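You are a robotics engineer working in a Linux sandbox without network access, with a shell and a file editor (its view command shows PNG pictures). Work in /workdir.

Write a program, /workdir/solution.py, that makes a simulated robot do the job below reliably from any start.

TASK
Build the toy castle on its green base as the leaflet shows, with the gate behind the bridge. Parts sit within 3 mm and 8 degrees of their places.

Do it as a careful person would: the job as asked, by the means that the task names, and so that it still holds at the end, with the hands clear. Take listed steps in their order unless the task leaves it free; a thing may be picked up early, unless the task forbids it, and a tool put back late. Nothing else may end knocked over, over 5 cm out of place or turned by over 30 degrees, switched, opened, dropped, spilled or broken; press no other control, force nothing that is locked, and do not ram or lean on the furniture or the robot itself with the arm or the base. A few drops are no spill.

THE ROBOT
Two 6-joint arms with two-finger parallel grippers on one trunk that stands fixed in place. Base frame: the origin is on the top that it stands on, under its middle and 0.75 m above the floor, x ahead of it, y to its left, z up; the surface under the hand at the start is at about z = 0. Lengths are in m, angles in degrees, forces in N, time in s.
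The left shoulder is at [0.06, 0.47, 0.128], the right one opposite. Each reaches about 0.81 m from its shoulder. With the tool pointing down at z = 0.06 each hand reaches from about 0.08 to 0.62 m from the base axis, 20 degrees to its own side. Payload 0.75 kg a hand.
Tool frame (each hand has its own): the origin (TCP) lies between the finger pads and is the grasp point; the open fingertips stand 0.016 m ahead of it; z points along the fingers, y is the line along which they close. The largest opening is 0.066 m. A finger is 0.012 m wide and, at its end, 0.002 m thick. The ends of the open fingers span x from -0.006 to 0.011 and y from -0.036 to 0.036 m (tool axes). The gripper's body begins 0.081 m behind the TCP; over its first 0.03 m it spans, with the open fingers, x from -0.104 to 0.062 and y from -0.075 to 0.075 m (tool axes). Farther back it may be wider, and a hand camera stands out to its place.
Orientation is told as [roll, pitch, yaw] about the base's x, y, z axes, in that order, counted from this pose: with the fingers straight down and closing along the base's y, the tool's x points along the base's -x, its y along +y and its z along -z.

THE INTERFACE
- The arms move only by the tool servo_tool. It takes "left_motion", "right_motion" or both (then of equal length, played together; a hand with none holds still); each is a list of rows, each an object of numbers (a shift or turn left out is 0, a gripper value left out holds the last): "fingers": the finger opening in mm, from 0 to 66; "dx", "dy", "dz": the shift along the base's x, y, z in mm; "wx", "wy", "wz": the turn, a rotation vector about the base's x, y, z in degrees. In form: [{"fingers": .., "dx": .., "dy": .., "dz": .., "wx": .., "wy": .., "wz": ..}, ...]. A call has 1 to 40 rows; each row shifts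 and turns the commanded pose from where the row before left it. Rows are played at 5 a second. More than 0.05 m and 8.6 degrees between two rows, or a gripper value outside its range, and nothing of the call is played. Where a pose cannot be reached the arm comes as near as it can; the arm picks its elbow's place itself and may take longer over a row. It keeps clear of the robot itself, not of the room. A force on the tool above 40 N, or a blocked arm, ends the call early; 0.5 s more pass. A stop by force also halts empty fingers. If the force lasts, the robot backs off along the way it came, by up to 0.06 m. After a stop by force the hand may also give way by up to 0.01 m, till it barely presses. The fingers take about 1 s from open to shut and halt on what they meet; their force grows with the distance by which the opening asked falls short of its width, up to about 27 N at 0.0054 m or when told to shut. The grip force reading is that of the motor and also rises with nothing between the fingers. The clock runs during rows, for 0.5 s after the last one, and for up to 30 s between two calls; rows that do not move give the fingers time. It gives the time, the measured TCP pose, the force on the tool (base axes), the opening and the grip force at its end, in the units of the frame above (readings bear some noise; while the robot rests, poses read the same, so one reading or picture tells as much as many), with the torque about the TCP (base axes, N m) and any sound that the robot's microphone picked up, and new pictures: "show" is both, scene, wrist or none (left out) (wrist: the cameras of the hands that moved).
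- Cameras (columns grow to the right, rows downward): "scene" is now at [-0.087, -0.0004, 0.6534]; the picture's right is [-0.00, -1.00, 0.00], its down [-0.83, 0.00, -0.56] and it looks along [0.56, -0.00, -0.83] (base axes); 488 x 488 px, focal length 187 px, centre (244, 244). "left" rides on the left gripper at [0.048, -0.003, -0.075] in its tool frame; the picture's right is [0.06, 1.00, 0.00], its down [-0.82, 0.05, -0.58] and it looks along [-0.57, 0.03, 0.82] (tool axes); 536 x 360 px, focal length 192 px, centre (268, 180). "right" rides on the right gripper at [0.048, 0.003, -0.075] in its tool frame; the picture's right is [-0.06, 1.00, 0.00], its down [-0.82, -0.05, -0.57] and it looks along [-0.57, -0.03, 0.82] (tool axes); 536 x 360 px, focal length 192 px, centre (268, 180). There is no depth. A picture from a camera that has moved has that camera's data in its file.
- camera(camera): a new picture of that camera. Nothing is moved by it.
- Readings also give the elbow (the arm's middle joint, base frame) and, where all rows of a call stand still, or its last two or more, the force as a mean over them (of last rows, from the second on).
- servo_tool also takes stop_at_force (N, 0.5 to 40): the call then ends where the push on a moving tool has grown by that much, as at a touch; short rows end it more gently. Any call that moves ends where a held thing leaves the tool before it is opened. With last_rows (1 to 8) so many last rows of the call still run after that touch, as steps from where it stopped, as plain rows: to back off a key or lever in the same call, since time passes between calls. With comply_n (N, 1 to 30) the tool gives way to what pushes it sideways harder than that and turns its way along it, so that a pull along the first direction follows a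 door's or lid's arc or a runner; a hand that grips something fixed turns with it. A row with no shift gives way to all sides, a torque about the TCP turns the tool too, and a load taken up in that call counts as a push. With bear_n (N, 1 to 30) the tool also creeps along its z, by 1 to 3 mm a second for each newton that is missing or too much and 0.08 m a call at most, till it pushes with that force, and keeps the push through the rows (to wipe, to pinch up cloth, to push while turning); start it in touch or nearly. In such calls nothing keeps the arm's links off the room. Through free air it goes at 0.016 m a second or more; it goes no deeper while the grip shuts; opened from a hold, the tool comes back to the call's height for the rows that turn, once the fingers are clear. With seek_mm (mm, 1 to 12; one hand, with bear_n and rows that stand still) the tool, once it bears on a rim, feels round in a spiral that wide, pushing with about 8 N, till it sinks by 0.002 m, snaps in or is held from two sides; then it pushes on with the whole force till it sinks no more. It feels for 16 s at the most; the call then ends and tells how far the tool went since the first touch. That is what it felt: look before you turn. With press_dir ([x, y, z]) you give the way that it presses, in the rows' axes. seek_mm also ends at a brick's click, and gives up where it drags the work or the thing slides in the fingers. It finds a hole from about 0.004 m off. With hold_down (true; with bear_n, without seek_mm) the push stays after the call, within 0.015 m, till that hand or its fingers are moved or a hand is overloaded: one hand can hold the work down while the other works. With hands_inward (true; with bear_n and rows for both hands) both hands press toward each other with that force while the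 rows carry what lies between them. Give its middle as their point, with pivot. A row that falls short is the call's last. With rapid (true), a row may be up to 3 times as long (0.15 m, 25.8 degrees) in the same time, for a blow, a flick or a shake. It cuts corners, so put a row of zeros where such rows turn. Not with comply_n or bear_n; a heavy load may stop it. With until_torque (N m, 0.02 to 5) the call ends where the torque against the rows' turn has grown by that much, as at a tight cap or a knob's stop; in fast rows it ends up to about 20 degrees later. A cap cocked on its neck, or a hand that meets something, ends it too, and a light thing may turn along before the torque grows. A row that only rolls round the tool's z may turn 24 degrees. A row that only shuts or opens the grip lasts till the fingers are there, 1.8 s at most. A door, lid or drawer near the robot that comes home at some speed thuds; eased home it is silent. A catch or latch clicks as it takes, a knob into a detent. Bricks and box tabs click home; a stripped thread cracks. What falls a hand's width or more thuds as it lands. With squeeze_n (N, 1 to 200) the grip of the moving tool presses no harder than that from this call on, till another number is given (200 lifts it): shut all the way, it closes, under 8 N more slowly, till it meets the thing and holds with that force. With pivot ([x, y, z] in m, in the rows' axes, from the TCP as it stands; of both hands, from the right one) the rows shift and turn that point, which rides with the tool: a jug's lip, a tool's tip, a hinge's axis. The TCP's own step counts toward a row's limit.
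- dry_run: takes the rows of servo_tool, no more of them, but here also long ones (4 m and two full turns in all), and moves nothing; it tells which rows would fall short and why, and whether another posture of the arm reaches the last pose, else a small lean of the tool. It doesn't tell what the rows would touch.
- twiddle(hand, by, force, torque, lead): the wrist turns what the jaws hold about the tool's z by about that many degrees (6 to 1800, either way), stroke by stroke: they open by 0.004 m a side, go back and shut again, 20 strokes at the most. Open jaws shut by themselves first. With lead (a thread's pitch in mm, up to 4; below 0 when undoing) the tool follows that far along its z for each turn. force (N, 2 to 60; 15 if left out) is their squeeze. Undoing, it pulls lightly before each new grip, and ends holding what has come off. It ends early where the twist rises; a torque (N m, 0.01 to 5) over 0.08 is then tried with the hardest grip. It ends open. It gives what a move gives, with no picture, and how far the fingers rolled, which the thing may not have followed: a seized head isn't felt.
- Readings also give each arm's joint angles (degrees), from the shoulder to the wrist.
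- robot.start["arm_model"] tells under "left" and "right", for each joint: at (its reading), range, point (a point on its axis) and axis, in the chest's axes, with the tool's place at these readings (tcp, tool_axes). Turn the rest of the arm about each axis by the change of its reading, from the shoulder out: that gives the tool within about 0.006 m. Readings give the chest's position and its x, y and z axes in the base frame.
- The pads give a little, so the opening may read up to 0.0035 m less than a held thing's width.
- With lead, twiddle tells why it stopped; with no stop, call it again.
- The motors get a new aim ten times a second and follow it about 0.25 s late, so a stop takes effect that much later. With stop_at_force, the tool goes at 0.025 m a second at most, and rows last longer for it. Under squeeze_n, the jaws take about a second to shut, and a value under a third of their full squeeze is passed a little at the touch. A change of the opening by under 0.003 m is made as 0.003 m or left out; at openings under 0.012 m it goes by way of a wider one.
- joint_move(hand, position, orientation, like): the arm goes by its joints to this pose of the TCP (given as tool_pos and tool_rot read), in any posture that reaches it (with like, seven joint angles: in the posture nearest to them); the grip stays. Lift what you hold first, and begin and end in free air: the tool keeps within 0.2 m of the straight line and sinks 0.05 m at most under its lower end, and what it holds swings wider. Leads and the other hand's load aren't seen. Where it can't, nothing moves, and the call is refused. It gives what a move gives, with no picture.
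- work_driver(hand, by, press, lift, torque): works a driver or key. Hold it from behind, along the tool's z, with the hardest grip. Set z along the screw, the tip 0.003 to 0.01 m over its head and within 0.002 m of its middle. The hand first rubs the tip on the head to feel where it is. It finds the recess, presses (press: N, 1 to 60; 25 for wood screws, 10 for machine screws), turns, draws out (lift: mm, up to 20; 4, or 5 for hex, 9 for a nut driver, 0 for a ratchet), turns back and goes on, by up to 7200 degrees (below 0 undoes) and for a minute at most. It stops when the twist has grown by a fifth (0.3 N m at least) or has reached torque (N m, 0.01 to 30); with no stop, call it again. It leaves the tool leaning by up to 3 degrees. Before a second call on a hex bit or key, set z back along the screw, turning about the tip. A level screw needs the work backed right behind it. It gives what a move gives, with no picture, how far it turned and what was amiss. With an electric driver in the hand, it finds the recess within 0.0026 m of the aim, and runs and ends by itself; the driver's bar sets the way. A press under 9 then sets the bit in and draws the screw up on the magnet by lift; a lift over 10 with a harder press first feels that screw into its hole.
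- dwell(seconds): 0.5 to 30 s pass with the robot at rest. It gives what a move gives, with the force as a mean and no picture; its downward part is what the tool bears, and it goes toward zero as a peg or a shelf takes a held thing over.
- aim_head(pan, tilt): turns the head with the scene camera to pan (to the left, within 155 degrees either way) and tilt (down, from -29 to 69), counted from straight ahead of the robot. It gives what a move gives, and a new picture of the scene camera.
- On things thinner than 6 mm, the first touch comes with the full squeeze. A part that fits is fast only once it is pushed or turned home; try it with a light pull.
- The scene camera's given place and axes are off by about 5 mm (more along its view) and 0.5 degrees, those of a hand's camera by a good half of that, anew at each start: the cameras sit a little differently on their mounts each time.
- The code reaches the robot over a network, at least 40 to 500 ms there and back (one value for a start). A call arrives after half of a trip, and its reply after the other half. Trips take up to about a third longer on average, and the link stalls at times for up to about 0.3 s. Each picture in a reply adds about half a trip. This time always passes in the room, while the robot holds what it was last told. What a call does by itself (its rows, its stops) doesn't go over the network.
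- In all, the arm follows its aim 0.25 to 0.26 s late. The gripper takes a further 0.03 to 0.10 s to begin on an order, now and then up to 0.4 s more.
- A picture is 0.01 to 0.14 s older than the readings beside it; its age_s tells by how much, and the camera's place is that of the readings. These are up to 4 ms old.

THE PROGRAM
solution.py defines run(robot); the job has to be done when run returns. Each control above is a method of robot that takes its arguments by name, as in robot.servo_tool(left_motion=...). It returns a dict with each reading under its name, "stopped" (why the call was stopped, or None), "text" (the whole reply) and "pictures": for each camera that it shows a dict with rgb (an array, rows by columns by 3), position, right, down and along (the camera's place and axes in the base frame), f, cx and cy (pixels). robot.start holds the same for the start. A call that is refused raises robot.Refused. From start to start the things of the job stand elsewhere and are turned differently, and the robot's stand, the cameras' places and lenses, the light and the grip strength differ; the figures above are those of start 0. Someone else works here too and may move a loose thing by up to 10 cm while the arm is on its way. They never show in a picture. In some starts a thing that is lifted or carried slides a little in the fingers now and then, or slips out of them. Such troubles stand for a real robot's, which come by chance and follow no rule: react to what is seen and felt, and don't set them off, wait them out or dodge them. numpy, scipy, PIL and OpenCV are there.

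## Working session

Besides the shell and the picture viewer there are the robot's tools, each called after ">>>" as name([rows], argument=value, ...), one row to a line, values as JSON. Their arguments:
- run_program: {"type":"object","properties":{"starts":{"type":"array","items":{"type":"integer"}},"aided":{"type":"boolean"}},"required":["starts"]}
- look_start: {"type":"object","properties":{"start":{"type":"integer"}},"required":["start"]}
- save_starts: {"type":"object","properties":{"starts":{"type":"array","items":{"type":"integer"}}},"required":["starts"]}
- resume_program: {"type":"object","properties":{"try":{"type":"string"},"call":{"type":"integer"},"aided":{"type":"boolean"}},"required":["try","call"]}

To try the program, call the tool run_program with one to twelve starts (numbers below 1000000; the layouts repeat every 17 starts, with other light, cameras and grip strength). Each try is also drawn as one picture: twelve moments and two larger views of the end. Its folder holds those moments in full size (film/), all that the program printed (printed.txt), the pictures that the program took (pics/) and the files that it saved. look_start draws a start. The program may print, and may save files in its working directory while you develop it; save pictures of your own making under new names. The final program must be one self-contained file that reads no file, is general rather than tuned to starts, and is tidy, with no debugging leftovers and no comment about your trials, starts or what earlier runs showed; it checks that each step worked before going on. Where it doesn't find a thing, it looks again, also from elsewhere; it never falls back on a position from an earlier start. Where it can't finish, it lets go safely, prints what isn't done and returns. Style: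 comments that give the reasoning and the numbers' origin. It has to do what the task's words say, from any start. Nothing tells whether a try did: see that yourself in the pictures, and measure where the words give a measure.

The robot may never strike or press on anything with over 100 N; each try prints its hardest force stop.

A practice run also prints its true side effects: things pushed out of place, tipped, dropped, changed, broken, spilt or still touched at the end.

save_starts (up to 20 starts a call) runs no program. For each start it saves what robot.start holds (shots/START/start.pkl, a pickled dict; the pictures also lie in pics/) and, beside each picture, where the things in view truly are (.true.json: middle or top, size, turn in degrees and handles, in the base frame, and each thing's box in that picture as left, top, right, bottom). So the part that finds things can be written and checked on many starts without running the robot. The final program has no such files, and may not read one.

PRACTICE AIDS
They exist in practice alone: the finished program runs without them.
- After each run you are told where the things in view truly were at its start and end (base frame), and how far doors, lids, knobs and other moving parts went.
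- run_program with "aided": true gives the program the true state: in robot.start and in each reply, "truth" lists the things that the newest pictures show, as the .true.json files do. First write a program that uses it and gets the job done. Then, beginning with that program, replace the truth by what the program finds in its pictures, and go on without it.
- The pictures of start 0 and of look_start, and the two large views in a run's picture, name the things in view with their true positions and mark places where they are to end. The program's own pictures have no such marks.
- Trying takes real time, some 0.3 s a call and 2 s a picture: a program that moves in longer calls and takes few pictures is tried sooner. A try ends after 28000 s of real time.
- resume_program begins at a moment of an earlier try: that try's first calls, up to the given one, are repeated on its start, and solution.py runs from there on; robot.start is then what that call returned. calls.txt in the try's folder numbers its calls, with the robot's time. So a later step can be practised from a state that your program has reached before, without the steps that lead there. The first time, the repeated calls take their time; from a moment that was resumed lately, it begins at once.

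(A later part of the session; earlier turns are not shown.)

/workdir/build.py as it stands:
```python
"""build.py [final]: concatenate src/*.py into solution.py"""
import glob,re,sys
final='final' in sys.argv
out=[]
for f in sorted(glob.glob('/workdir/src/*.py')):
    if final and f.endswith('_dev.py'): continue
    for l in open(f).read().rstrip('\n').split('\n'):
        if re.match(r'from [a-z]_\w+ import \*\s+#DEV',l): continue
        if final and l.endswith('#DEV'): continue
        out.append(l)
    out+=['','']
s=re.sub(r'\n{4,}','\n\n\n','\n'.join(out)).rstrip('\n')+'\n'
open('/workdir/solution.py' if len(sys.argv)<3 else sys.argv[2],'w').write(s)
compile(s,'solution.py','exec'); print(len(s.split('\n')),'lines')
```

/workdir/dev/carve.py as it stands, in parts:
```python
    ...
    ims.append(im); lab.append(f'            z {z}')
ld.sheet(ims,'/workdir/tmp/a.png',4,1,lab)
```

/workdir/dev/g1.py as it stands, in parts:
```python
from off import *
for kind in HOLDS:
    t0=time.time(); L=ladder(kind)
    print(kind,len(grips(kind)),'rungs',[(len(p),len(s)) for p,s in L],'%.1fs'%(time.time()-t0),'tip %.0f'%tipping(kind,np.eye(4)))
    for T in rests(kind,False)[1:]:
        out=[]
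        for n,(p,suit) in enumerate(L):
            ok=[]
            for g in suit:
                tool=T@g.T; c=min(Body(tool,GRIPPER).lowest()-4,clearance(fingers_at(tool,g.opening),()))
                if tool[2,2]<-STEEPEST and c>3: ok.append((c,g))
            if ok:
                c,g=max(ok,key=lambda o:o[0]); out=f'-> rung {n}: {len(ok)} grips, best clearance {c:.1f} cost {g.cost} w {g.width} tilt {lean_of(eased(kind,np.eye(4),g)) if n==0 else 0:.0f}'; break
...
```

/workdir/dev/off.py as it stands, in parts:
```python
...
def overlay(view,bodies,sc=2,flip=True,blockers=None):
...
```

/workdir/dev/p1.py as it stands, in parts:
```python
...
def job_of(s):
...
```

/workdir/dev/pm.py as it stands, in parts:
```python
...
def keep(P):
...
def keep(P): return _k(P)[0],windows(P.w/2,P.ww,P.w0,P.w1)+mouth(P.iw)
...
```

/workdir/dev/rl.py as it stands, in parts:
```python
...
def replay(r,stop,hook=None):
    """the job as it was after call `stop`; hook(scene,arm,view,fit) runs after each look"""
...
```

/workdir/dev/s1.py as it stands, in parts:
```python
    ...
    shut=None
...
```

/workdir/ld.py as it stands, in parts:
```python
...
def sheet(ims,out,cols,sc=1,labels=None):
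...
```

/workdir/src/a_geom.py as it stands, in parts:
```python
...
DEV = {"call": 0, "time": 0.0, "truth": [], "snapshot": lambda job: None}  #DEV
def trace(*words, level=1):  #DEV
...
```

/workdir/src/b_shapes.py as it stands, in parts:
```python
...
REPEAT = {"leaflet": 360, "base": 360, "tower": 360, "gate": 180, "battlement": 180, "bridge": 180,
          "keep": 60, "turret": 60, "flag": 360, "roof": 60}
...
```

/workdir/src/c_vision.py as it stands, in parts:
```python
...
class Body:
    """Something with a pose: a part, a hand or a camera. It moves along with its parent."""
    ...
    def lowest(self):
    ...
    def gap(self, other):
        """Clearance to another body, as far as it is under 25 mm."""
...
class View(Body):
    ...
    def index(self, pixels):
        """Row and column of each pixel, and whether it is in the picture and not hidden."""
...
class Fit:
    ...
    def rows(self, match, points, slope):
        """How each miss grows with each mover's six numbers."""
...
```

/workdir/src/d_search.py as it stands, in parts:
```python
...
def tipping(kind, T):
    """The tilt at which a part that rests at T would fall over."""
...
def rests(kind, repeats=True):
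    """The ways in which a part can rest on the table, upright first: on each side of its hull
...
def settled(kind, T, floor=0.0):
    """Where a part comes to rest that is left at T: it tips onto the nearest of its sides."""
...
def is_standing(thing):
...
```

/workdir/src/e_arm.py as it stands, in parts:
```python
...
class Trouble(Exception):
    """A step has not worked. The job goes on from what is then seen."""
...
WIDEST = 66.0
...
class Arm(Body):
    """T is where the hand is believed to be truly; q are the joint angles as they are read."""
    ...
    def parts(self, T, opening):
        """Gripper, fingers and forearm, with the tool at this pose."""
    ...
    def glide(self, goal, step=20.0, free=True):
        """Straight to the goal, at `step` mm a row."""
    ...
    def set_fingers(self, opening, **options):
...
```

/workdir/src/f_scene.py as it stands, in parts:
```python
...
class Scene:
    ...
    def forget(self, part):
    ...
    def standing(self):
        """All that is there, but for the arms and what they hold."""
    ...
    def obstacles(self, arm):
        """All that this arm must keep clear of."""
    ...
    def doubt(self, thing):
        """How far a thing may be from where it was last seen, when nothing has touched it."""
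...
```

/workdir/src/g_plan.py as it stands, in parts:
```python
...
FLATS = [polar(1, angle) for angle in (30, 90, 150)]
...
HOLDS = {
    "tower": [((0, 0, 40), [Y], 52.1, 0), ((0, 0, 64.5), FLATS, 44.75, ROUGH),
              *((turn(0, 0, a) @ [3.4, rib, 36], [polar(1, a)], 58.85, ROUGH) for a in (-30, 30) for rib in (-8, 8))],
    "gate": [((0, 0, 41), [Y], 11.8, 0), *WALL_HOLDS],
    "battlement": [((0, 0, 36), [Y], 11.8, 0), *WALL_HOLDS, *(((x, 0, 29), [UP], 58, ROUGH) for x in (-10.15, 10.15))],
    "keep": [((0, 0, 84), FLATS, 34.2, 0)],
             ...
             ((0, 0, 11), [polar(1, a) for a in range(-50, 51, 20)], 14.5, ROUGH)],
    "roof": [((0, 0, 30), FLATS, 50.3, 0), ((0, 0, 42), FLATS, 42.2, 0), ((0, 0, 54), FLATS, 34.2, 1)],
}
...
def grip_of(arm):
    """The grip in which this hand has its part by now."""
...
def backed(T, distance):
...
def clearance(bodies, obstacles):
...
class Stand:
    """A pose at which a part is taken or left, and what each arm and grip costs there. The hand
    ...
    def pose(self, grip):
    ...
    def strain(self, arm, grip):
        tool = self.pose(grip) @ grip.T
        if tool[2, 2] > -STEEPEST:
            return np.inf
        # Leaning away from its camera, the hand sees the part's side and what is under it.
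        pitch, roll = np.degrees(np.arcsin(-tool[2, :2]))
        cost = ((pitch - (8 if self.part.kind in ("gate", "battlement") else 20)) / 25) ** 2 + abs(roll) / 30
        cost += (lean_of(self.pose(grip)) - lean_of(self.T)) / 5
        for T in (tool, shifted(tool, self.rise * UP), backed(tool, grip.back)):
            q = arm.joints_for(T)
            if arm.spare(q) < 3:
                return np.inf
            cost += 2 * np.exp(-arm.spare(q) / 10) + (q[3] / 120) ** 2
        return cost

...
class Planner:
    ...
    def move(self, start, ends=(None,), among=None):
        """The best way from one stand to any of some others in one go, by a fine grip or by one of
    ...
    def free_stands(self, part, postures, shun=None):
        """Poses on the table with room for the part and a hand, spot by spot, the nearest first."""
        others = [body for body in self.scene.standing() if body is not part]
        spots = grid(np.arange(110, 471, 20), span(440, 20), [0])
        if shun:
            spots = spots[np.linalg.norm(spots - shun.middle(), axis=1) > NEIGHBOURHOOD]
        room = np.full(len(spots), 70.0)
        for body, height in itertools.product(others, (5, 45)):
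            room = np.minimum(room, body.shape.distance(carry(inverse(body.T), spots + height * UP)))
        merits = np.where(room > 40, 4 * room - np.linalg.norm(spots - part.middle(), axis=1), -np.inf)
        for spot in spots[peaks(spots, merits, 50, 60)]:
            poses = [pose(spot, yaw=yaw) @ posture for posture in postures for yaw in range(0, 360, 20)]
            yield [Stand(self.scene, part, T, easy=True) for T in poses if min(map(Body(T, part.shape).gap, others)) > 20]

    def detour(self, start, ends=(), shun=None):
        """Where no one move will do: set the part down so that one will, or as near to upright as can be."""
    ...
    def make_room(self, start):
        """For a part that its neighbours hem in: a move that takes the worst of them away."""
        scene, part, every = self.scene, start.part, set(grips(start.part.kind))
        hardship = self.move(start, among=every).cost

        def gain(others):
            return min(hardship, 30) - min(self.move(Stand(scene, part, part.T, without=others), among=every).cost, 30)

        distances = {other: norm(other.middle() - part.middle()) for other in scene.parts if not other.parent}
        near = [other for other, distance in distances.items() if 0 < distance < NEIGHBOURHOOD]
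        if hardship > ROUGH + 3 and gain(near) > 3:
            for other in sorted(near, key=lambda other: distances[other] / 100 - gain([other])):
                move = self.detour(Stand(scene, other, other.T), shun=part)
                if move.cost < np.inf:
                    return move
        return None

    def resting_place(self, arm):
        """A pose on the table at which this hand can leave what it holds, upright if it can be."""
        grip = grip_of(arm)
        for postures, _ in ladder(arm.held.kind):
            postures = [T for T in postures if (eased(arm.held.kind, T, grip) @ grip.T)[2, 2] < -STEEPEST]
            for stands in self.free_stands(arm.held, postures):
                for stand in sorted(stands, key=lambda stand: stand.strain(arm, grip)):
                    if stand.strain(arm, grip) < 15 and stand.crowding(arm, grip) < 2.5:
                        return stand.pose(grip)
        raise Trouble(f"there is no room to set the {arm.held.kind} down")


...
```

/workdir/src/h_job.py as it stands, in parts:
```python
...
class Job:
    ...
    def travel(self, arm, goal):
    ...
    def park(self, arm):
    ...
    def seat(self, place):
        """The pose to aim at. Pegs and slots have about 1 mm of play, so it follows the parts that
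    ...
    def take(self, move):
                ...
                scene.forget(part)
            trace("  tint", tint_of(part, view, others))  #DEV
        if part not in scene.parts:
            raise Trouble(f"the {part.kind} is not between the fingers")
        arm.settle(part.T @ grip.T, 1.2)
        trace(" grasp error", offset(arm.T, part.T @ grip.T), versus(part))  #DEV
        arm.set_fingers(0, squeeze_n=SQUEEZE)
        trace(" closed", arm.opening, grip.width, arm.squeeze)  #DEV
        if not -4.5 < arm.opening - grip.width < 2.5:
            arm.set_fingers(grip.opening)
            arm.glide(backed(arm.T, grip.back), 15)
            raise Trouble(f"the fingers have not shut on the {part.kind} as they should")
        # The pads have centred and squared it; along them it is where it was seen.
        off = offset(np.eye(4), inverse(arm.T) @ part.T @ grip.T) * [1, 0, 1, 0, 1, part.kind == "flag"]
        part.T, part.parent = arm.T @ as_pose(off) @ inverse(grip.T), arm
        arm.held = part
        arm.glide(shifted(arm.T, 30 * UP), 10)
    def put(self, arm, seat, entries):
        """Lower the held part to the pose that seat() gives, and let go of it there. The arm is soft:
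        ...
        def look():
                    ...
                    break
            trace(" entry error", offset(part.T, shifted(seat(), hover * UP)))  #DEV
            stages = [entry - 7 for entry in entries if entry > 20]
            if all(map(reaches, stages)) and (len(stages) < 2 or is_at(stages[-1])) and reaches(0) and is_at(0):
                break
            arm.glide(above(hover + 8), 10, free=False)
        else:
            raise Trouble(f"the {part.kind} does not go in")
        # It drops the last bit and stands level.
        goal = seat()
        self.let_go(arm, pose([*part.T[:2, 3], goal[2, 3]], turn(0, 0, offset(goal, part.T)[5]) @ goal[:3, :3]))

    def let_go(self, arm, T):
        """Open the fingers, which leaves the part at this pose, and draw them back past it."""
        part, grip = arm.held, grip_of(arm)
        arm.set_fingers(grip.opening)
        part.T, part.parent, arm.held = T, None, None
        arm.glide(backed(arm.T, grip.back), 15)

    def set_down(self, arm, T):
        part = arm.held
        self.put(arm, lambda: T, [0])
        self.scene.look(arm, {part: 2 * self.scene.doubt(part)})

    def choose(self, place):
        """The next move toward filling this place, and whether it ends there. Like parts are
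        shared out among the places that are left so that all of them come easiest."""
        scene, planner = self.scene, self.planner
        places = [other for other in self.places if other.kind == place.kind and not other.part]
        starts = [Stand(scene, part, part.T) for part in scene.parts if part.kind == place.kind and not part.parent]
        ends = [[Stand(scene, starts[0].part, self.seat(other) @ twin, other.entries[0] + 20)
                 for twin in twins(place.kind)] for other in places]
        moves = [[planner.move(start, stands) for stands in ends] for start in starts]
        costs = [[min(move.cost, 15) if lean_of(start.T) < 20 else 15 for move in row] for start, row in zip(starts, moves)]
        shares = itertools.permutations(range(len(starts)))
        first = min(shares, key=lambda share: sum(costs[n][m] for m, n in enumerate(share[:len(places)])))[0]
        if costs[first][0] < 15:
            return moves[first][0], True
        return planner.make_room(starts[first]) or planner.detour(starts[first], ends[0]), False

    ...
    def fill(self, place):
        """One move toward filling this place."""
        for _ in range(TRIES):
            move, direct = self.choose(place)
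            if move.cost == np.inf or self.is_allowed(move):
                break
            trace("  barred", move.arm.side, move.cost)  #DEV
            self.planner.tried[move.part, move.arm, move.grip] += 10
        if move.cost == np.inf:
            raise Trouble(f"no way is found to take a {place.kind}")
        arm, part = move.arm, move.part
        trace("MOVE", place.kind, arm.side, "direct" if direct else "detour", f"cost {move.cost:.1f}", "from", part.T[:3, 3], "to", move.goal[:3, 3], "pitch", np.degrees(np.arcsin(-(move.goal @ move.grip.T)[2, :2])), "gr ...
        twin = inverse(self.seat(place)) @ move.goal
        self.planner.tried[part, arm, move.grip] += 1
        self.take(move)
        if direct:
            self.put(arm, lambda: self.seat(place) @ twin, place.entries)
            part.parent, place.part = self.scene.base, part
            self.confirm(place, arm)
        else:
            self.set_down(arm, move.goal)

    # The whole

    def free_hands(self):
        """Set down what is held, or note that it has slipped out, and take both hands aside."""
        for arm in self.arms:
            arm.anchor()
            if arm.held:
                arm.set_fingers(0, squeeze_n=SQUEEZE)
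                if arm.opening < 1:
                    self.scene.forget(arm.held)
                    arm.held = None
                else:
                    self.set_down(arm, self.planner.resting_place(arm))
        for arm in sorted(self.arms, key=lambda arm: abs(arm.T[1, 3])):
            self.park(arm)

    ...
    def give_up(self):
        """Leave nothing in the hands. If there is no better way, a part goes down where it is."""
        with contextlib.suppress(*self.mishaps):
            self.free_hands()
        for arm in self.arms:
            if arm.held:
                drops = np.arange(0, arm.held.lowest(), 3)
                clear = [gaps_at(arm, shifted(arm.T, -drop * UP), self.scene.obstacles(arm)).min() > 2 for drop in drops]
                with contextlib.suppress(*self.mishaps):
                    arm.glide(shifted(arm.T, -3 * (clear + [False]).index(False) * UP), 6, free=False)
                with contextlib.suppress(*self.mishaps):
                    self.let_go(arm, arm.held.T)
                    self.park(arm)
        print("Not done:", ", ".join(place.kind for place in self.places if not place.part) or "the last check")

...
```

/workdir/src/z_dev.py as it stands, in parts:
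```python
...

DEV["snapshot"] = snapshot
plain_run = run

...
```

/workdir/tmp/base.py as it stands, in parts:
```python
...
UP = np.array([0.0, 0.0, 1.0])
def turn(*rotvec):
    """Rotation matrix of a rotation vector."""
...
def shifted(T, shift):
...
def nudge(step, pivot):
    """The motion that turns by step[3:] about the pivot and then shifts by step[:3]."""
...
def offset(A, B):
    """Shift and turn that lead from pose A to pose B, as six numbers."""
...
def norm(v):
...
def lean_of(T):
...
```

```bash
cd /workdir; python - <<'E'
def sub(f,a,b,cnt=1):
    s=open(f).read(); assert s.count(a)>=1,(f,a); open(f,'w').write(s.replace(a,b,cnt))
f='src/g_plan.py'
sub(f,'''for posture in postures for yaw in range(0, 360, 20)]''','''for posture in postures
                     for yaw in range(0, REPEAT[part.kind] if lean_of(posture) < 1 else 360, 20)]''')
f='src/h_job.py'
sub(f,'-4.5 < arm.opening - grip.width < 2.5','-4.5 < arm.opening - grip.width < 4.5')
sub(f,'''        # It drops the last bit and stands level.
        goal = seat()
        self.let_go(arm, pose([*part.T[:2, 3], goal[2, 3]], turn(0, 0, offset(goal, part.T)[5]) @ goal[:3, :3]))

    def let_go(self, arm, T):
        """Open the fingers, which leaves the part at this pose, and draw them back past it."""
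        part, grip = arm.held, grip_of(arm)
        arm.set_fingers(grip.opening)
        part.T, part.parent, arm.held = T, None, None
        arm.glide(backed(arm.T, grip.back), 15)

    def set_down(self, arm, T):
        part = arm.held
        self.put(arm, lambda: T, [0])
        self.scene.look(arm, {part: 2 * self.scene.doubt(part)})
''','''        self.let_go(arm, Body(seat(), part.shape).lowest())

    def let_go(self, arm, floor=0.0):
        """Open the fingers, so that the part sinks the last bit to this height, and draw them back."""
        part, grip = arm.held, grip_of(arm)
        arm.set_fingers(grip.opening)
        part.T, part.parent, arm.held = settled(part.kind, part.T, floor), None, None
        arm.glide(backed(arm.T, grip.back), 15)

    def set_down(self, arm, T):
        part = arm.held
        self.put(arm, lambda: T, [0])
        self.scene.look(arm, {part: 4 * self.scene.doubt(part)})

    def feel_down(self, arm):
        """For a part that cannot be made out in the fingers, or has no good place to go: lower the
        hand, over a free spot if it can be, until it stays behind its command, and let go."""
        part, scene = arm.held, self.scene
        with contextlib.suppress(*self.mishaps):
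            spot = next(stands[0].T for stands in self.planner.free_stands(part, [np.eye(4)], scene.base) if stands)
            self.travel(arm, pose([*spot[:2, 3], 130], arm.T[:3, :3]))
        goal = arm.T
        with contextlib.suppress(*self.mishaps):
            while arm.T[2, 3] - goal[2, 3] < 5 and clearance(arm.parts(goal, WIDEST), scene.obstacles(arm)) > 8:
                goal = shifted(goal, -5 * UP)
                arm.glide(goal, 5, free=False)
        scene.forget(part)
        self.let_go(arm)
''')
sub(f,'''        scene, planner = self.scene, self.planner
        places = [other''','''        scene, planner = self.scene, self.planner
        for part in scene.parts:
            if not part.parent and (not is_standing(part) or part.gap(scene.base) < 10):  # it has fallen
                start = Stand(scene, part, part.T)
                return min(planner.detour(start), planner.make_room(start), key=lambda move: move.cost), False
        places = [other''')
sub(f,'''costs = [[min(move.cost, 15) if lean_of(start.T) < 20 else 15 for move in row] for start, row in zip(starts, moves)]''','''costs = [[min(move.cost, 15) for move in row] for row in moves]''')
sub(f,'''                return min(planner.detour(start), planner.make_room(start), key=lambda move: move.cost), False''','''                move = planner.detour(start)
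                return move.cost > 30 and planner.make_room(start) or move, False''')
sub(f,'''        else:
            self.set_down(arm, move.goal)
''','''        else:
            self.scene.look(arm)
            self.set_down(arm, move.goal)
''')
sub(f,'''                else:
                    self.set_down(arm, self.planner.resting_place(arm))
''','''                elif self.scene.look(arm)[1].get(arm.held, 0) > 0.5 and (T := self.planner.resting_place(arm)) is not None:
                    self.set_down(arm, T)
                else:
                    self.feel_down(arm)
''')
s=open(f).read()
i=s.index('''        for arm in self.arms:
            if arm.held:
                drops'''); j=s.index('        print("Not done:"')
s=s[:i]+'''        for arm in self.arms:
            with contextlib.suppress(*self.mishaps):
                if arm.held:
                    self.feel_down(arm)
                    self.park(arm)
'''+s[j:]
s=s.replace('''trace("MOVE", place.kind,''','''trace("MOVE", part.kind, f"lean {lean_of(part.T):.0f}>{lean_of(move.goal):.0f}", "start pitch", np.degrees(np.arcsin(-(part.T @ move.grip.T)[2, :2])), "w", move.grip.width,''')
open(f,'w').write(s)
sub('src/g_plan.py','''        raise Trouble(f"there is no room to set the {arm.held.kind} down")''','''        return None''')
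E
cat > dev/p3.py <<'E'
"""dry planning for toppled parts"""
from p1 import *
rng=np.random.default_rng(int(sys.argv[1]))
for s in map(int,sys.argv[2:]):
    J=job_of(s); S=J.scene
    print('START',s,'gap to base %.0f'%min(p.gap(S.base) for p in S.parts))
    for kind in HOLDS:
        part=[p for p in S.parts if p.kind==kind][0]; T0=part.T
        R=[T for T in rests(kind)[1:] if tipping(kind,T)>11.9]
        while True:
            part.T=pose(T0[:3,3]*rng.uniform(.5,1.1)+[60,0,0],yaw=rng.uniform(0,360))@R[rng.integers(len(R))]
            if min(part.gap(o) for o in S.standing() if o is not part)>0: break
        out=[kind,part.T[:2,3].round(),'gap %.0f'%min(part.gap(o) for o in S.standing() if o is not part)]; keep={p:p.T for p in S.parts}
        for it in range(6):
            if is_standing(part): break
            t0=time.time(); m,direct=J.choose(J.places[0])
            if m.cost==np.inf: out.append('FAIL %.0fs'%(time.time()-t0)); break
            pr=lambda T: '%.0f/%.0f'%tuple(np.degrees(np.arcsin(-(T@m.grip.T)[2,:2])))
            out.append(f"| {m.part.kind[:4]} {m.arm.side[0]} c{m.cost:.0f} g{m.grip.cost} w{m.grip.width:.0f} {pr(m.part.T)}>{pr(m.goal)} lean {lean_of(m.goal):.0f} {time.time()-t0:.0f}s")
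            m.part.T=settled(m.part.kind,m.goal)
        print(' ',*out,flush=True)
        for p,T in keep.items(): p.T=T
        part.T=T0
E
cd dev; (timeout 550 python p3.py 0 0 1 2 > ../tmp/a.txt 2>&1 &  timeout 550 python p3.py 1 3 4 5 > ../tmp/b.txt 2>&1; wait); cat ../tmp/a.txt ../tmp/b.txt
```

```text
START 0 gap to base 25
  tower [157. 102.] gap 3 | towe l c15 g5 w59 -19/30>51/0 lean 16 7s
  gate [ 170. -167.] gap 0 | gate r c20 g6 w58 -30/-0>60/-0 lean 90 11s | gate r c8 g0 w12 -37/-0>53/-0 lean 0 3s
  battlement [ 260. -185.] gap 8 | batt r c22 g6 w58 -30/-0>60/-0 lean 90 19s | batt r c8 g0 w12 -45/-0>45/-0 lean 0 1s
  keep [434. 220.] gap 8 | keep l c16 g0 w34 1/30>1/-30 lean 89 12s | keep l c15 g6 w34 -24/-30>60/-0 lean 0 0s
  bridge [ 492. -194.] gap 11 | brid r c15 g5 w56 -22/-0>45/-0 lean 23 2s
  turret [372. 185.] gap 2 | turr l c12 g0 w52 -10/30>52/0 lean 23 2s
Traceback (most recent call last):
  File "/workdir/dev/p3.py", line 11, in <module>
    part.T=pose(T0[:3,3]*rng.uniform(.5,1.1)+[60,0,0],yaw=rng.uniform(0,360))@R[rng.integers(len(R))]
                                                                                ~~~~~~~~~~~~^^^^^^^^
  File "numpy/random/_generator.pyx", line 677, in numpy.random._generator.Generator.integers
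  File "numpy/random/_bounded_integers.pyx", line 1334, in numpy.random._bounded_integers._rand_int64
ValueError: high <= 0
START 3 gap to base 25
  tower [144.  47.] gap 10 | towe l c16 g5 w59 -13/-30>59/-0 lean 16 7s
  gate [194. -63.] gap 4 | gate r c18 g6 w58 -30/0>60/0 lean 90 8s | gate l c8 g0 w12 -38/-0>53/-0 lean 0 2s
/workdir/src/e_arm.py:68: RuntimeWarning: invalid value encountered in arccos
  elbow = np.arccos(min((x * x + y * y + z * z - upper ** 2 - lower ** 2) / (2 * upper * lower), 1))
  battlement [ 176. -167.] gap 18 | batt r c18 g6 w58 -30/-0>60/-0 lean 90 21s | batt r c8 g0 w12 -38/-0>53/-0 lean 0 1s
  keep [482. 137.] gap 3 | keep l c17 g6 w34 42/30>-38/-0 lean 0 1s
  bridge [ 387. -149.] gap 25 | brid r c14 g5 w56 -30/-0>45/-0 lean 15 3s
  turret [222. 164.] gap 8 | turr l c11 g0 w52 -10/-30>52/0 lean 23 2s
Traceback (most recent call last):
  File "/workdir/dev/p3.py", line 11, in <module>
    part.T=pose(T0[:3,3]*rng.uniform(.5,1.1)+[60,0,0],yaw=rng.uniform(0,360))@R[rng.integers(len(R))]
                                                                                ~~~~~~~~~~~~^^^^^^^^
  File "numpy/random/_generator.pyx", line 677, in numpy.random._generator.Generator.integers
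  File "numpy/random/_bounded_integers.pyx", line 1334, in numpy.random._bounded_integers._rand_int64
ValueError: high <= 0
```

```bash
cd /workdir; python - <<'E'
def sub(f,a,b,cnt=1):
    s=open(f).read(); assert s.count(a)>=1,(f,a); open(f,'w').write(s.replace(a,b,cnt))
sub('src/g_plan.py','lean_of(self.T)) / 5','lean_of(self.T)) / 2.5')
sub('src/e_arm.py','np.arccos(min((x * x + y * y + z * z - upper ** 2 - lower ** 2) / (2 * upper * lower), 1))','np.arccos(np.clip((x * x + y * y + z * z - upper ** 2 - lower ** 2) / (2 * upper * lower), -1, 1))')
sub('dev/p3.py','>11.9','>10')
sub('src/z_dev.py','''DEV["snapshot"] = snapshot
''','''DROP = eval(open("/workdir/drop.txt").read()) if os.path.exists("/workdir/drop.txt") and os.environ.get("TRACE") is None else None
if DROP:
    plain_play, drop_rng, dropped, plain_fill = Arm.play, np.random.default_rng(), collections.Counter(), Job.fill

    def fill(self, place):
        DEV["place"], DEV["job"] = self.places.index(place), self
        plain_fill(self, place)

    def play(self, rows, **options):
        if self.held and "fingers" not in rows[0] and DEV.get("place") in DROP["places"] and dropped[DEV["place"]] < 1:
            T, base = self.command, DEV["job"].scene.base
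            for k, row in enumerate(rows[:-3]):
                T = nudge(np.array([row[a] for a in ("dx", "dy", "dz", "wx", "wy", "wz")]), T[:3, 3]) @ T
                r = norm(T[:2, 3] - base.T[:2, 3])
                if DROP["r"][0] < r < DROP["r"][1] and T[2, 3] - self.T[2, 3] + self.held.lowest() > DROP["z"] and drop_rng.random() < DROP["p"]:
                    dropped[DEV["place"]] += 1
                    plain_play(self, rows[:k] + [{**rows[k], "fingers": min(66, self.opening + 20)}] + rows[k + 1:k + 3] + [{"dx": 0.0}] * 2)
                    trace("TEST DROP", self.held.kind, self.held.T[:3, 3], "r", round(r))
                    plain_play(self, [{"fingers": 0}])
                    raise Trouble("test drop")
        plain_play(self, rows, **options)

    Arm.play, Job.fill = play, fill

DEV["snapshot"] = snapshot
''')
E
echo 'dict(places=range(15), r=(190,999), z=35, p=0.3)' > drop.txt; python build.py; cd dev; (timeout 550 python p3.py 0 0 1 2 > ../tmp/a.txt 2>&1 &  timeout 550 python p3.py 1 3 4 5 > ../tmp/b.txt 2>&1; wait); cat ../tmp/a.txt ../tmp/b.txt | cut -c1-200
```

```text
2075 lines
START 0 gap to base 25
  tower [157. 102.] gap 3 | towe l c18 g5 w59 -19/30>51/0 lean 16 10s
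  gate [ 182. -139.] gap 22 | gate r c16 g5 w12 45/-0>-45/-0 lean 90 9s | gate r c8 g0 w12 -38/-0>53/-0 lean 0 2s
  battlement [ 245. -206.] gap 10 | batt r c12 g0 w12 -30/0>60/-0 lean 90 6s | batt r c8 g0 w12 45/-0>-45/-0 lean 0 2s
  keep [439. 122.] gap 19 | keep l c17 g0 w34 12/30>12/30 lean 89 10s | keep l c15 g6 w34 -24/-30>60/-0 lean 0 0s
  bridge [ 465. -185.] gap 25 | brid r c10 g0 w44 53/-0>-38/-0 lean 0 2s
  turret [329. 190.] gap 8 | keep l c0 g0 w34 15/-0>15/-0 lean 0 3s | turr l c13 g0 w52 -29/30>45/-0 lean 7 1s
  flag [566. 315.] gap 25 | flag l c8 g0 w14 8/9>8/9 lean 98 32s | flag l c15 g0 w14 -30/-9>53/0 lean 14 4s
  roof [ 367. -182.] gap 2 FAIL 1s
START 1 gap to base 25
  tower [164. 111.] gap 25 | towe l c8 g0 w52 -30/-0>60/-0 lean 90 17s | towe l c9 g0 w52 45/-0>-45/-0 lean 0 4s
  gate [ 190. -109.] gap 22 | gate r c10 g0 w12 45/0>-45/-0 lean 90 10s | gate r c8 g0 w12 -38/-0>53/-0 lean 0 1s
  battlement [ 160. -173.] gap 1 | batt r c10 g0 w12 -38/-0>52/-0 lean 90 10s | batt r c9 g0 w12 -30/-0>60/-0 lean 0 2s
  keep [390. 207.] gap 3 | keep l c16 g0 w34 8/-30>8/-30 lean 89 3s | keep l c16 g6 w34 -24/-30>60/-0 lean 0 0s
  bridge [ 421. -182.] gap 25 | brid r c19 g5 w56 -30/-0>45/-0 lean 15 2s
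  turret [355. 191.] gap 5 | turr r c13 g0 w52 41/-30>-38/-0 lean 0 0s
  flag [295. 132.] gap 2 | flag l c8 g0 w14 15/9>15/9 lean 98 25s | flag l c15 g0 w14 -30/-9>53/0 lean 14 6s
  roof [ 325. -164.] gap 7 | roof r c0 g0 w42 15/-0>15/-0 lean 0 1s | roof r c26 g6 w50 37/-28>-45/-0 lean 23 0s
START 2 gap to base 25
  tower [152. 115.] gap 25 | towe l c18 g5 w59 -13/30>59/-0 lean 16 6s
  gate [166.  -4.] gap 25 | gate r c17 g6 w58 -30/0>60/0 lean 90 10s | gate l c8 g0 w12 -38/-0>53/-0 lean 0 3s
  battlement [ 213. -206.] gap 17 | batt r c9 g0 w12 -38/0>52/-0 lean 90 11s | batt r c8 g0 w12 45/-0>-45/-0 lean 0 2s
  keep [409. 228.] gap 8 | keep l c16 g0 w34 1/-30>1/-30 lean 89 9s | keep l c16 g6 w34 -24/-30>60/-0 lean 0 0s
  bridge [ 424. -176.] gap 25 | brid r c16 g0 w44 -15/-0>50/-0 lean 25 2s
  turret [304. 192.] gap 11 | turr l c14 g0 w52 -23/-30>45/0 lean 15 1s
  flag [578. 300.] gap 25 | flag l c22 g6 w14 -29/16>53/-0 lean 14 2s
  roof [ 312. -164.] gap 15 | roof r c27 g6 w50 37/-28>-45/-0 lean 23 0s
START 3 gap to base 25
  tower [144.  47.] gap 10 | towe l c19 g6 w45 32/30>-45/0 lean 7 7s
  gate [194. -63.] gap 4 | gate r c18 g6 w58 -30/0>60/0 lean 90 8s | gate l c8 g0 w12 -38/-0>53/-0 lean 0 3s
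  battlement [ 185. -220.] gap 14 | batt r c18 g6 w58 -30/0>60/0 lean 90 20s | batt r c8 g0 w12 -38/-0>53/-0 lean 0 1s
  keep [482. 137.] gap 3 | keep l c17 g6 w34 42/30>-38/-0 lean 0 1s
  bridge [ 473. -194.] gap 6 | brid r c31 g6 w56 15/-0>-50/-0 lean 25 1s
  turret [271. 184.] gap 25 | turr l c14 g0 w52 -23/-30>45/-0 lean 15 2s
  flag [515. 197.] gap 25 | flag l c16 g6 w14 7/-3>7/-3 lean 98 32s | flag l c19 g6 w14 -30/-3>53/0 lean 14 4s
  roof [ 362. -221.] gap 5 | roof l c25 g6 w50 43/-28>-45/-0 lean 15 1s
START 4 gap to base 21
  tower [255. 213.] gap 15 | towe l c14 g0 w52 -13/30>59/-0 lean 16 7s
  gate [149. -60.] gap 25 | gate r c11 g0 w12 45/-0>-45/-0 lean 90 11s | gate r c8 g0 w12 -38/-0>53/-0 lean 0 1s
  battlement [ 251. -221.] gap 25 | batt r c10 g0 w12 -30/-0>60/-0 lean 90 9s | batt r c10 g0 w12 -38/-0>53/-0 lean 0 3s
  keep [507. 132.] gap 3 | keep l c18 g6 w34 42/30>-38/-0 lean 0 0s
  bridge [ 422. -141.] gap 25 | brid r c25 g6 w44 -22/-0>45/-0 lean 23 0s
  turret [428. 244.] gap 12 | turr l c9 g0 w52 46/-30>-30/-0 lean 0 1s
  flag [447. 306.] gap 11 | flag l c9 g0 w14 22/-9>22/-9 lean 98 31s | flag l c15 g0 w14 -30/-9>53/0 lean 14 4s
  roof [ 354. -206.] gap 15 FAIL 0s
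START 5 gap to base 25
  tower [117. 113.] gap 25 | towe r c12 g0 w52 38/-30>-45/-0 lean 0 3s
  gate [ 160. -115.] gap 25 | gate l c17 g6 w58 -38/-0>53/-0 lean 90 16s | gate r c7 g0 w12 53/-0>-38/-0 lean 0 2s
  battlement [ 183. -218.] gap 25 | batt r c17 g6 w58 -30/0>60/0 lean 90 14s | batt r c8 g0 w12 -38/-0>53/-0 lean 0 1s
  keep [391. 179.] gap 9 | keep l c17 g0 w34 1/30>1/-30 lean 89 6s | keep l c18 g6 w34 42/30>-38/-0 lean 0 0s
  bridge [ 428. -155.] gap 25 | brid r c14 g0 w44 -30/-0>45/0 lean 15 2s
  turret [266. 126.] gap 4 | turr l c16 g0 w52 -23/-30>45/0 lean 15 1s
  flag [529. 338.] gap 25 | flag l c23 g6 w14 -30/3>53/-0 lean 14 2s
  roof [ 334. -163.] gap 1 | roof r c29 g6 w50 37/28>-45/-0 lean 23 0s
```

```bash
cd /workdir; python - <<'E'
def sub(f,a,b,cnt=1):
    s=open(f).read(); assert s.count(a)>=1,(f,a); open(f,'w').write(s.replace(a,b,cnt))
sub('src/g_plan.py','''[((0, 0, 30), FLATS, 50.3, 0), ((0, 0, 42), FLATS, 42.2, 0), ((0, 0, 54), FLATS, 34.2, 1)]''','''[((0, 0, 30), FLATS, 53, 0), ((0, 0, 42), FLATS, 45, 0), ((0, 0, 54), FLATS, 37, 1)]''')
E
python build.py; cd dev; python g1.py | tail -2; sed -i 's/    for kind in HOLDS:/    for kind in os.environ.get("K"," ".join(HOLDS)).split():/' p3.py; export K="roof roof roof"; (timeout 550 python p3.py 0 0 1 2 > ../tmp/a.txt 2>&1 &  timeout 550 python p3.py 1 3 4 5 > ../tmp/b.txt 2>&1; wait); cat ../tmp/a.txt ../tmp/b.txt | cut -c1-200
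```

```text
2075 lines
roof 972 rungs [(1, 828), (6, 222)] 1.5s tip 53
   up [-0.   -0.95 -0.32] tip 29 -> rung 0: 42 grips, best clearance 7.3 cost 6 w 53 tilt 25
START 0 gap to base 25
  roof [ 354. -171.] gap 17 | roof r c26 g6 w45 37/28>-45/-0 lean 23 4s
  roof [ 341. -210.] gap 10 | roof r c21 g0 w53 -25/28>58/-0 lean 25 1s
  roof [ 377. -206.] gap 9 | roof r c20 g0 w53 -25/-28>58/-0 lean 25 1s
START 1 gap to base 25
  roof [ 327. -217.] gap 10 | roof r c21 g0 w53 -25/28>58/0 lean 25 1s
  roof [ 345. -178.] gap 2 | roof r c11 g0 w53 12/28>12/28 lean 109 3s | roof r c20 g0 w53 -25/-28>58/-0 lean 25 2s
  roof [ 267. -153.] gap 11 | roof r c20 g0 w53 -25/-28>58/-0 lean 25 1s
START 2 gap to base 25
  roof [ 354. -181.] gap 13 | roof r c18 g0 w53 43/28>-45/-0 lean 15 2s
  roof [ 344. -176.] gap 11 | roof r c20 g0 w53 -25/28>58/-0 lean 25 1s
  roof [ 274. -140.] gap 14 | roof r c19 g0 w53 43/-28>-45/0 lean 15 1s
START 3 gap to base 25
  roof [ 277. -147.] gap 1 | roof r c22 g0 w53 -25/-28>58/-0 lean 25 3s
  roof [ 345. -184.] gap 14 | roof r c25 g0 w53 31/-28>-50/0 lean 25 2s
  roof [ 369. -178.] gap 3 | roof r c25 g6 w45 -25/28>58/-0 lean 25 2s
START 4 gap to base 21
  roof [ 387. -220.] gap 18 | roof r c20 g0 w53 -25/28>58/0 lean 25 1s
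  roof [ 362. -166.] gap 19 | roof r c29 g0 w53 25/-28>-58/-0 lean 25 1s
  roof [ 415. -198.] gap 16 | roof r c21 g0 w53 43/28>-45/-0 lean 15 1s
START 5 gap to base 25
  roof [ 286. -153.] gap 10 | roof r c20 g0 w53 -37/-28>45/-0 lean 23 1s
  roof [ 270. -133.] gap 8 | roof r c25 g0 w53 31/-28>-50/-0 lean 25 2s
  roof [ 260. -120.] gap 2 | roof r c27 g6 w53 -25/28>58/-0 lean 25 3s
```

>>> run_program(starts=[6], aided=true)

```text
start 6: the program ran to its end; ended at 294 s after 167 calls; force stops 0; side effects: none; picture: runs/016_start6/film.png
truly, at the start (base frame, m): castle base middle [0.355, 0.015, 0.013], turned -91.0 degrees; grey tower middle [0.174, 0.18, 0.035], turned -97.0 degrees; cream turret middle [0.349, 0.231, 0.035], turned -94.0 degrees; brown roof middle [0.335, -0.209, 0.05], turned -61.0 degrees; grey tower middle [0.245, 0.281, 0.035], turned 40.0 degrees; cream turret middle [0.356, 0.337, 0.035], turned -104.0 degrees; brown roof middle [0.354, -0.333, 0.05], turned -69.0 degrees; grey tower middle [0.25, 0.4, 0.035], turned 171.0 degrees; cream turret middle [0.355, 0.44, 0.035], turned -93.0 degrees; brown roof middle [0.307, -0.47, 0.05], turned -74.0 degrees; beige gate middle [0.161, -0.185, 0.029], turned -71.0 degrees; grey battlement middle [0.099, -0.241, 0.029], turned -102.0 degrees; grey battlement middle [0.165, -0.337, 0.029], turned -102.0 degrees; white keep middle [0.444, 0.218, 0.07], turned -104.0 degrees; brown bridge middle [0.452, -0.195, 0.009], turned -85.0 degrees; leaflet middle [0.605, 0.081, 0.133], turned -90.0 degrees
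truly, at the end (base frame, m): castle base middle [0.355, 0.015, 0.013], turned -91.0 degrees; grey tower middle [0.174, 0.18, 0.035], turned -97.0 degrees; cream turret middle [0.349, 0.231, 0.035], turned -94.0 degrees; brown roof middle [0.335, -0.209, 0.05], turned -61.0 degrees; grey tower middle [0.245, 0.281, 0.035], turned 40.0 degrees; cream turret middle [0.356, 0.337, 0.035], turned -104.0 degrees; brown roof middle [0.354, -0.333, 0.05], turned -69.0 degrees; grey tower middle [0.172, 0.366, 0.036], turned 73.0 degrees; cream turret middle [0.355, 0.44, 0.035], turned -93.0 degrees; brown roof middle [0.307, -0.47, 0.05], turned -74.0 degrees; beige gate middle [0.161, -0.185, 0.029], turned -71.0 degrees; grey battlement middle [0.099, -0.241, 0.029], turned -102.0 degrees; grey battlement middle [0.165, -0.337, 0.029], turned -102.0 degrees; white keep middle [0.444, 0.218, 0.07], turned -104.0 degrees; red flag middle [0.451, 0.316, 0.035], turned -86.0 degrees; brown bridge middle [0.452, -0.195, 0.009], turned -85.0 degrees
Trouble: test drop.
Trouble: stopped in row 6 (left hand): the held thing left the tool; the commanded pose is now the measured one.
Trouble: things are not where they were, near the tower.
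Trouble: things are not where they were, near the tower.
Trouble: things are not where they were, near the tower.
Trouble: things are not where they were, near the tower.
Trouble: things are not where they were, near the tower.
Not done: tower, tower, tower, gate, battlement, battlement, keep, bridge, turret, turret, turret, flag, roof, roof, roof
```

```bash
cd /workdir; tail -n +18 runs/016_start6/trace.txt | grep -v "  found" | cut -c1-210 | tail -60; python dev/s1.py 016_
```

```text
  30   46.7  look left moved [-0.1   0.34  0.51 -0.03 -0.1  -0.04] base:0.87/845(14.4 -1.1 0.0 | 0.3) towe:0.58/112 towe:0.58/278 turr:0.82/157 towe:0.76/253
  36   59.8  look right moved [ 8.73  5.6   3.3   3.49 -1.89  4.8 ] base:0.88/1103(14.4 -1.2 0.0 | 0.3)
  39   64.3  look right moved [ 0.15  0.83  0.99  0.07  0.1  -0.  ] base:0.87/866(14.3 -1.2 0.0 | 0.3) towe:0.71/270
  42   68.4  look right moved [-0.36  1.33  1.5  -0.2  -0.05 -0.04] base:0.86/1071(14.4 -1.2 0.0 | 0.3) brid:0.79/112 roof:0.72/400
  45   72.3  look right moved [ 0.01 -0.83  0.72 -0.07  0.04  0.06] base:0.80/694(14.5 -1.1 0.0 | 0.3) gate:0.88/103 batt:0.70/213 roof:0.74/241 roof:0.64/200
  48   76.2  look right moved [-1.54 -0.08  1.02  0.08  0.09 -0.07] base:0.82/571(14.4 -1.0 0.0 | 0.2) gate:0.72/230 batt:0.77/298 roof:0.54/163 roof:0.81/166
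  51   81.8  look right moved [ 0.73 -1.95  1.34 -0.2   0.28  0.06] gate:0.79/114 batt:0.73/74 roof:0.72/216 roof:0.71/213 roof:0.74/402
  54   84.7  look right moved [0.86 0.57 0.22 0.01 0.17 0.11] base:0.86/797(15.2 0.0 0.0 | 0.4) gate:0.72/238 batt:0.79/368 roof:0.72/318 batt:0.78/101
  60  101.3 MOVE tower lean 0>0 start pitch [22.51 -0.  ] w 52.1 left direct cost 1.5 from [267.77 400.41  -0.01] to [456.    14.08  12.11] pitch [22.56 -0.01] grip cost 0
  65  107.3  look left moved [-0.53 -0.24 -0.5   0.07  0.1   0.09] towe:0.70/1005 towe:0.81/990 turr:0.82/605 turr:0.90/128 turr:0.76/275
  65  107.3   tint 0.9110970052083334
  67  109.7  look left moved [ 0.03 -0.08 -0.3   0.07 -0.1  -0.05] towe:0.77/1684 towe:0.90/373 turr:0.88/174 turr:0.68/181
  67  109.7   tint 0.9381331380208333
  67  109.7  grasp error [-0.39 -0.36  0.75 -0.46 -0.13  0.26] (14.1 -0.5 -0.0 | -0.1)
  68  111.7  closed 51.2 52.1 18.3
  69  113.9 TEST DROP tower [267.36 398.86  31.43] r 394
  70  115.5 TROUBLE test drop
  73  117.4  look left moved [-0.08 -0.04 -0.1  -0.12  0.03 -0.02] towe:0.76/511 turr:0.90/446 turr:0.88/182 turr:0.82/334 towe*:0.72/1354(14.5 -0.4 -0.2 | -0.5)
  75  123.0 TROUBLE stopped in row 6 (left hand): the held thing left the tool; the commanded pose is now the measured one
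  77  124.9   FORGET tower [266.16 395.78  56.  ]
  82  129.3 base [369.29  14.63   0.02] -0.7845322335094775 (14.3 -0.4 0.0 | 0.2)
  86  135.5  look left moved [-0.06 -0.37  0.77 -0.14  0.09  0.01] towe:0.69/77 turr:0.73/121 towe:0.82/205 turr:0.71/182 turr:0.70/213 flag:0.64/62
  89  148.4 MOVE tower lean 119>90 start pitch [-28.94  33.47] w 52.1 left detour cost 8.8 from [212.33 375.58  57.63] to [224.77 358.52  33.16] pitch [-0. -0.] grip cost 0
  94  157.4  look left moved [ 1.54  0.04  0.52  0.25  0.26 -0.28] towe:0.88/1163 towe:0.78/802
  94  157.4   tint 0.7808626302083334
  94  157.4 TROUBLE things are not where they were, near the tower
 101  170.5 base [369.27  14.6    0.02] -0.7968201417225415 (14.3 -0.4 0.0 | 0.2)
 103  178.1   barred left 6.640694348106874
 105  184.2   barred left 7.26620921987921
 108  190.4 MOVE tower lean 118>180 start pitch [-24.93 -36.15] w 52.1 left detour cost 8.5 from [212.34 373.94  59.38] to [250.51 380.41  70.  ] pitch [22.5  0. ] grip cost 0
 112  195.4  look left moved [ 0.18 -0.39 -0.11  0.14  0.05  0.22] towe:0.75/965 turr:0.63/187 towe:0.37/422
 112  195.4  look left moved [ 0.18  0.03 -0.22  0.12  0.03  0.16] towe:0.75/973 turr:0.65/186
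 112  195.4   recheck tower [212.34 373.94  59.38] 0.37 -> 0.79 tint 0.48 [-0.21  2.7  -3.16 14.11  5.33  8.63]
 112  195.4 TROUBLE things are not where they were, near the tower
 118  201.9 base [369.18  14.61   0.02] -0.824165394804152 (14.2 -0.4 0.0 | 0.2)
 121  208.5 MOVE tower lean 119>180 start pitch [-17.82 -48.73] w 52.1 left detour cost 6.3 from [212.14 376.63  56.22] to [250.51 380.41  70.  ] pitch [15.  0.] grip cost 0
 125  213.8  look left moved [ 0.33  0.3  -0.19  0.1   0.14  0.02] towe:0.80/846 towe:0.75/376
 127  216.0  look left moved [ 0.31 -0.16 -1.    0.07  0.08 -0.02] towe:0.81/464 towe:0.80/677
 127  216.0   tint 0.4817925516764323
 127  216.0 TROUBLE things are not where they were, near the tower
 135  225.2 base [369.21  14.63   0.02] -0.8371582756155539 (14.2 -0.4 0.0 | 0.2)
 138  233.3 MOVE tower lean 119>180 start pitch [ 25.8  -49.23] w 58.85 left detour cost 9.8 from [212.51 376.68  55.82] to [250.51 380.41  70.  ] pitch [-0. -0.] grip cost 5
 142  242.8  look left moved [ 0.1  -0.33 -0.28 -0.07 -0.04 -0.03] towe:0.77/772
 144  245.0  look left moved [ 0.21 -0.39 -0.59  0.27 -0.08 -0.32] towe:0.75/765
 144  245.0   FORGET tower [211.94 376.51  55.84]
 144  245.0   tint 0.190959103902181
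 144  245.0 TROUBLE things are not where they were, near the tower
 152  258.0 base [369.2   14.62   0.02] -0.8125742566352894 (14.2 -0.4 0.0 | 0.2)
 155  264.9  look left moved [-1.21  1.4  -0.05  0.11 -0.02  0.14] towe:0.77/75 towe:0.70/463 turr:0.70/147 turr:0.66/144
 158  276.6 MOVE tower lean 122>180 start pitch [34.39 38.87] w 58.85 left detour cost 9.5 from [216.17 376.21  55.28] to [250.51 380.41  70.  ] pitch [-0. -0.] grip cost 5
 162  286.3  look left moved [ 0.21 -0.22  0.33 -0.15 -0.05  0.02] towe:0.81/410 towe:0.56/90 towe:0.25/766
 162  286.3  look left moved [ 0.25 -0.27  0.33 -0.15 -0.06  0.02] towe:0.82/409 towe:0.55/93
 162  286.3   recheck tower [216.17 376.21  55.28] 0.25 -> 0.70 tint 0.16 [-5.09 -1.23  0.02  9.11  7.67  6.38]
 162  286.3 TROUBLE things are not where they were, near the tower
 167  294.2 END cpu 81.570110463
016_start6 75 123.0 left [0.2522, 0.3933, 0.1438] 0.0141 0.1 shut (2, (117.4, [0.2516, 0.3945, 0.0873], 0.0439)) | stopped in row 6 (left hand): the held thing left the tool; the commanded pose is now the  []
```

```bash
cd /workdir; cat > dev/v1.py <<'E'
"""overlays of the looks at some calls: v1.py RUN call call ..."""
from off import *
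from rl import *
r=sys.argv[1]; calls=list(map(int,sys.argv[2:])); ims=[]
os.environ['TRACE']='0'
def hook(S,arm,view,q):
    if DEV['call'] in calls and DEV['call'] not in seen:
        seen.add(DEV['call']); ims.append(overlay(view,[S.base,*S.parts],sc=int(os.environ.get('SC',2)) )); cv2.putText(ims[-1].copy(),str(DEV['call']),(5,20),0,0.7,(255,0,0),2)
seen=set()
for c in calls:
    if c not in seen: replay(r,c+1,hook)
ims=[cv2.resize(np.ascontiguousarray(i),None,fx=0.75,fy=0.75,interpolation=cv2.INTER_AREA) for i in ims]
ld.sheet(ims,'/workdir/tmp/a.png',2)
E
cd dev; python v1.py 016_start6 86 94 127 144; cat ../ld.py
```

```text
end
Trouble: things are not where they were, near the tower.
end
Trouble: things are not where they were, near the tower.
end
Trouble: things are not where they were, near the tower.
end
import pickle,numpy as np,cv2
def load(run):
    L=pickle.load(open(f'/workdir/runs/{run}/log.pkl','rb')); last={}; out=[]
    for t,c,r in L:
        last={**last,'pictures':{},**r}; out.append((t,c,last))
    return out
def pics(L,tag=None):
    out=[]
    for i,(t,c,r) in enumerate(L):
        for cam,p in (r.get('pictures') or {}).items():
            if tag is None or t==tag or (tag.endswith('*') and t.startswith(tag[:-1])): out.append((i,t,cam,p,r))
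    return out
def sheet(ims,out,cols,sc=1,labels=None):
    ims=[cv2.resize(np.ascontiguousarray(i),None,fx=sc,fy=sc,interpolation=cv2.INTER_CUBIC) for i in ims]
    if labels:
        for i,l in zip(ims,labels): cv2.putText(i,str(l),(3,14),0,0.5,(255,255,0),1)
    H=max(i.shape[0] for i in ims);W=max(i.shape[1] for i in ims)
    ims=[cv2.copyMakeBorder(i,0,H-i.shape[0],0,W-i.shape[1],0) for i in ims]
    while len(ims)%cols: ims.append(ims[0]*0)
    cv2.imwrite(out,np.vstack([np.hstack(ims[i:i+cols]) for i in range(0,len(ims),cols)])[:,:,::-1])
def grid(im,x0,y0,x1,y1,sc,ga=1.0,step=20):
    """upright crop with pixel grid (upright coords: u'=536-u, v'=360-v; pixel edges at integers)"""
    c=(255*(im[::-1,::-1][y0:y1,x0:x1]/255.)**ga).astype('u1')
    c=cv2.resize(c,None,fx=sc,fy=sc,interpolation=cv2.INTER_CUBIC)
    for x in range(-(-x0//step)*step,x1,step):
        cv2.putText(c,str(x),(int((x-x0)*sc)-10,10),0,0.35,(255,255,0),1)
        for y in range(-(-y0//step)*step,y1,step): cv2.circle(c,(int((x-x0)*sc),int((y-y0)*sc)),1,(0,255,255),-1)
    for y in range(-(-y0//step)*step,y1,step): cv2.putText(c,str(y),(0,int((y-y0)*sc)+4),0,0.35,(255,255,0),1)
    return c
```

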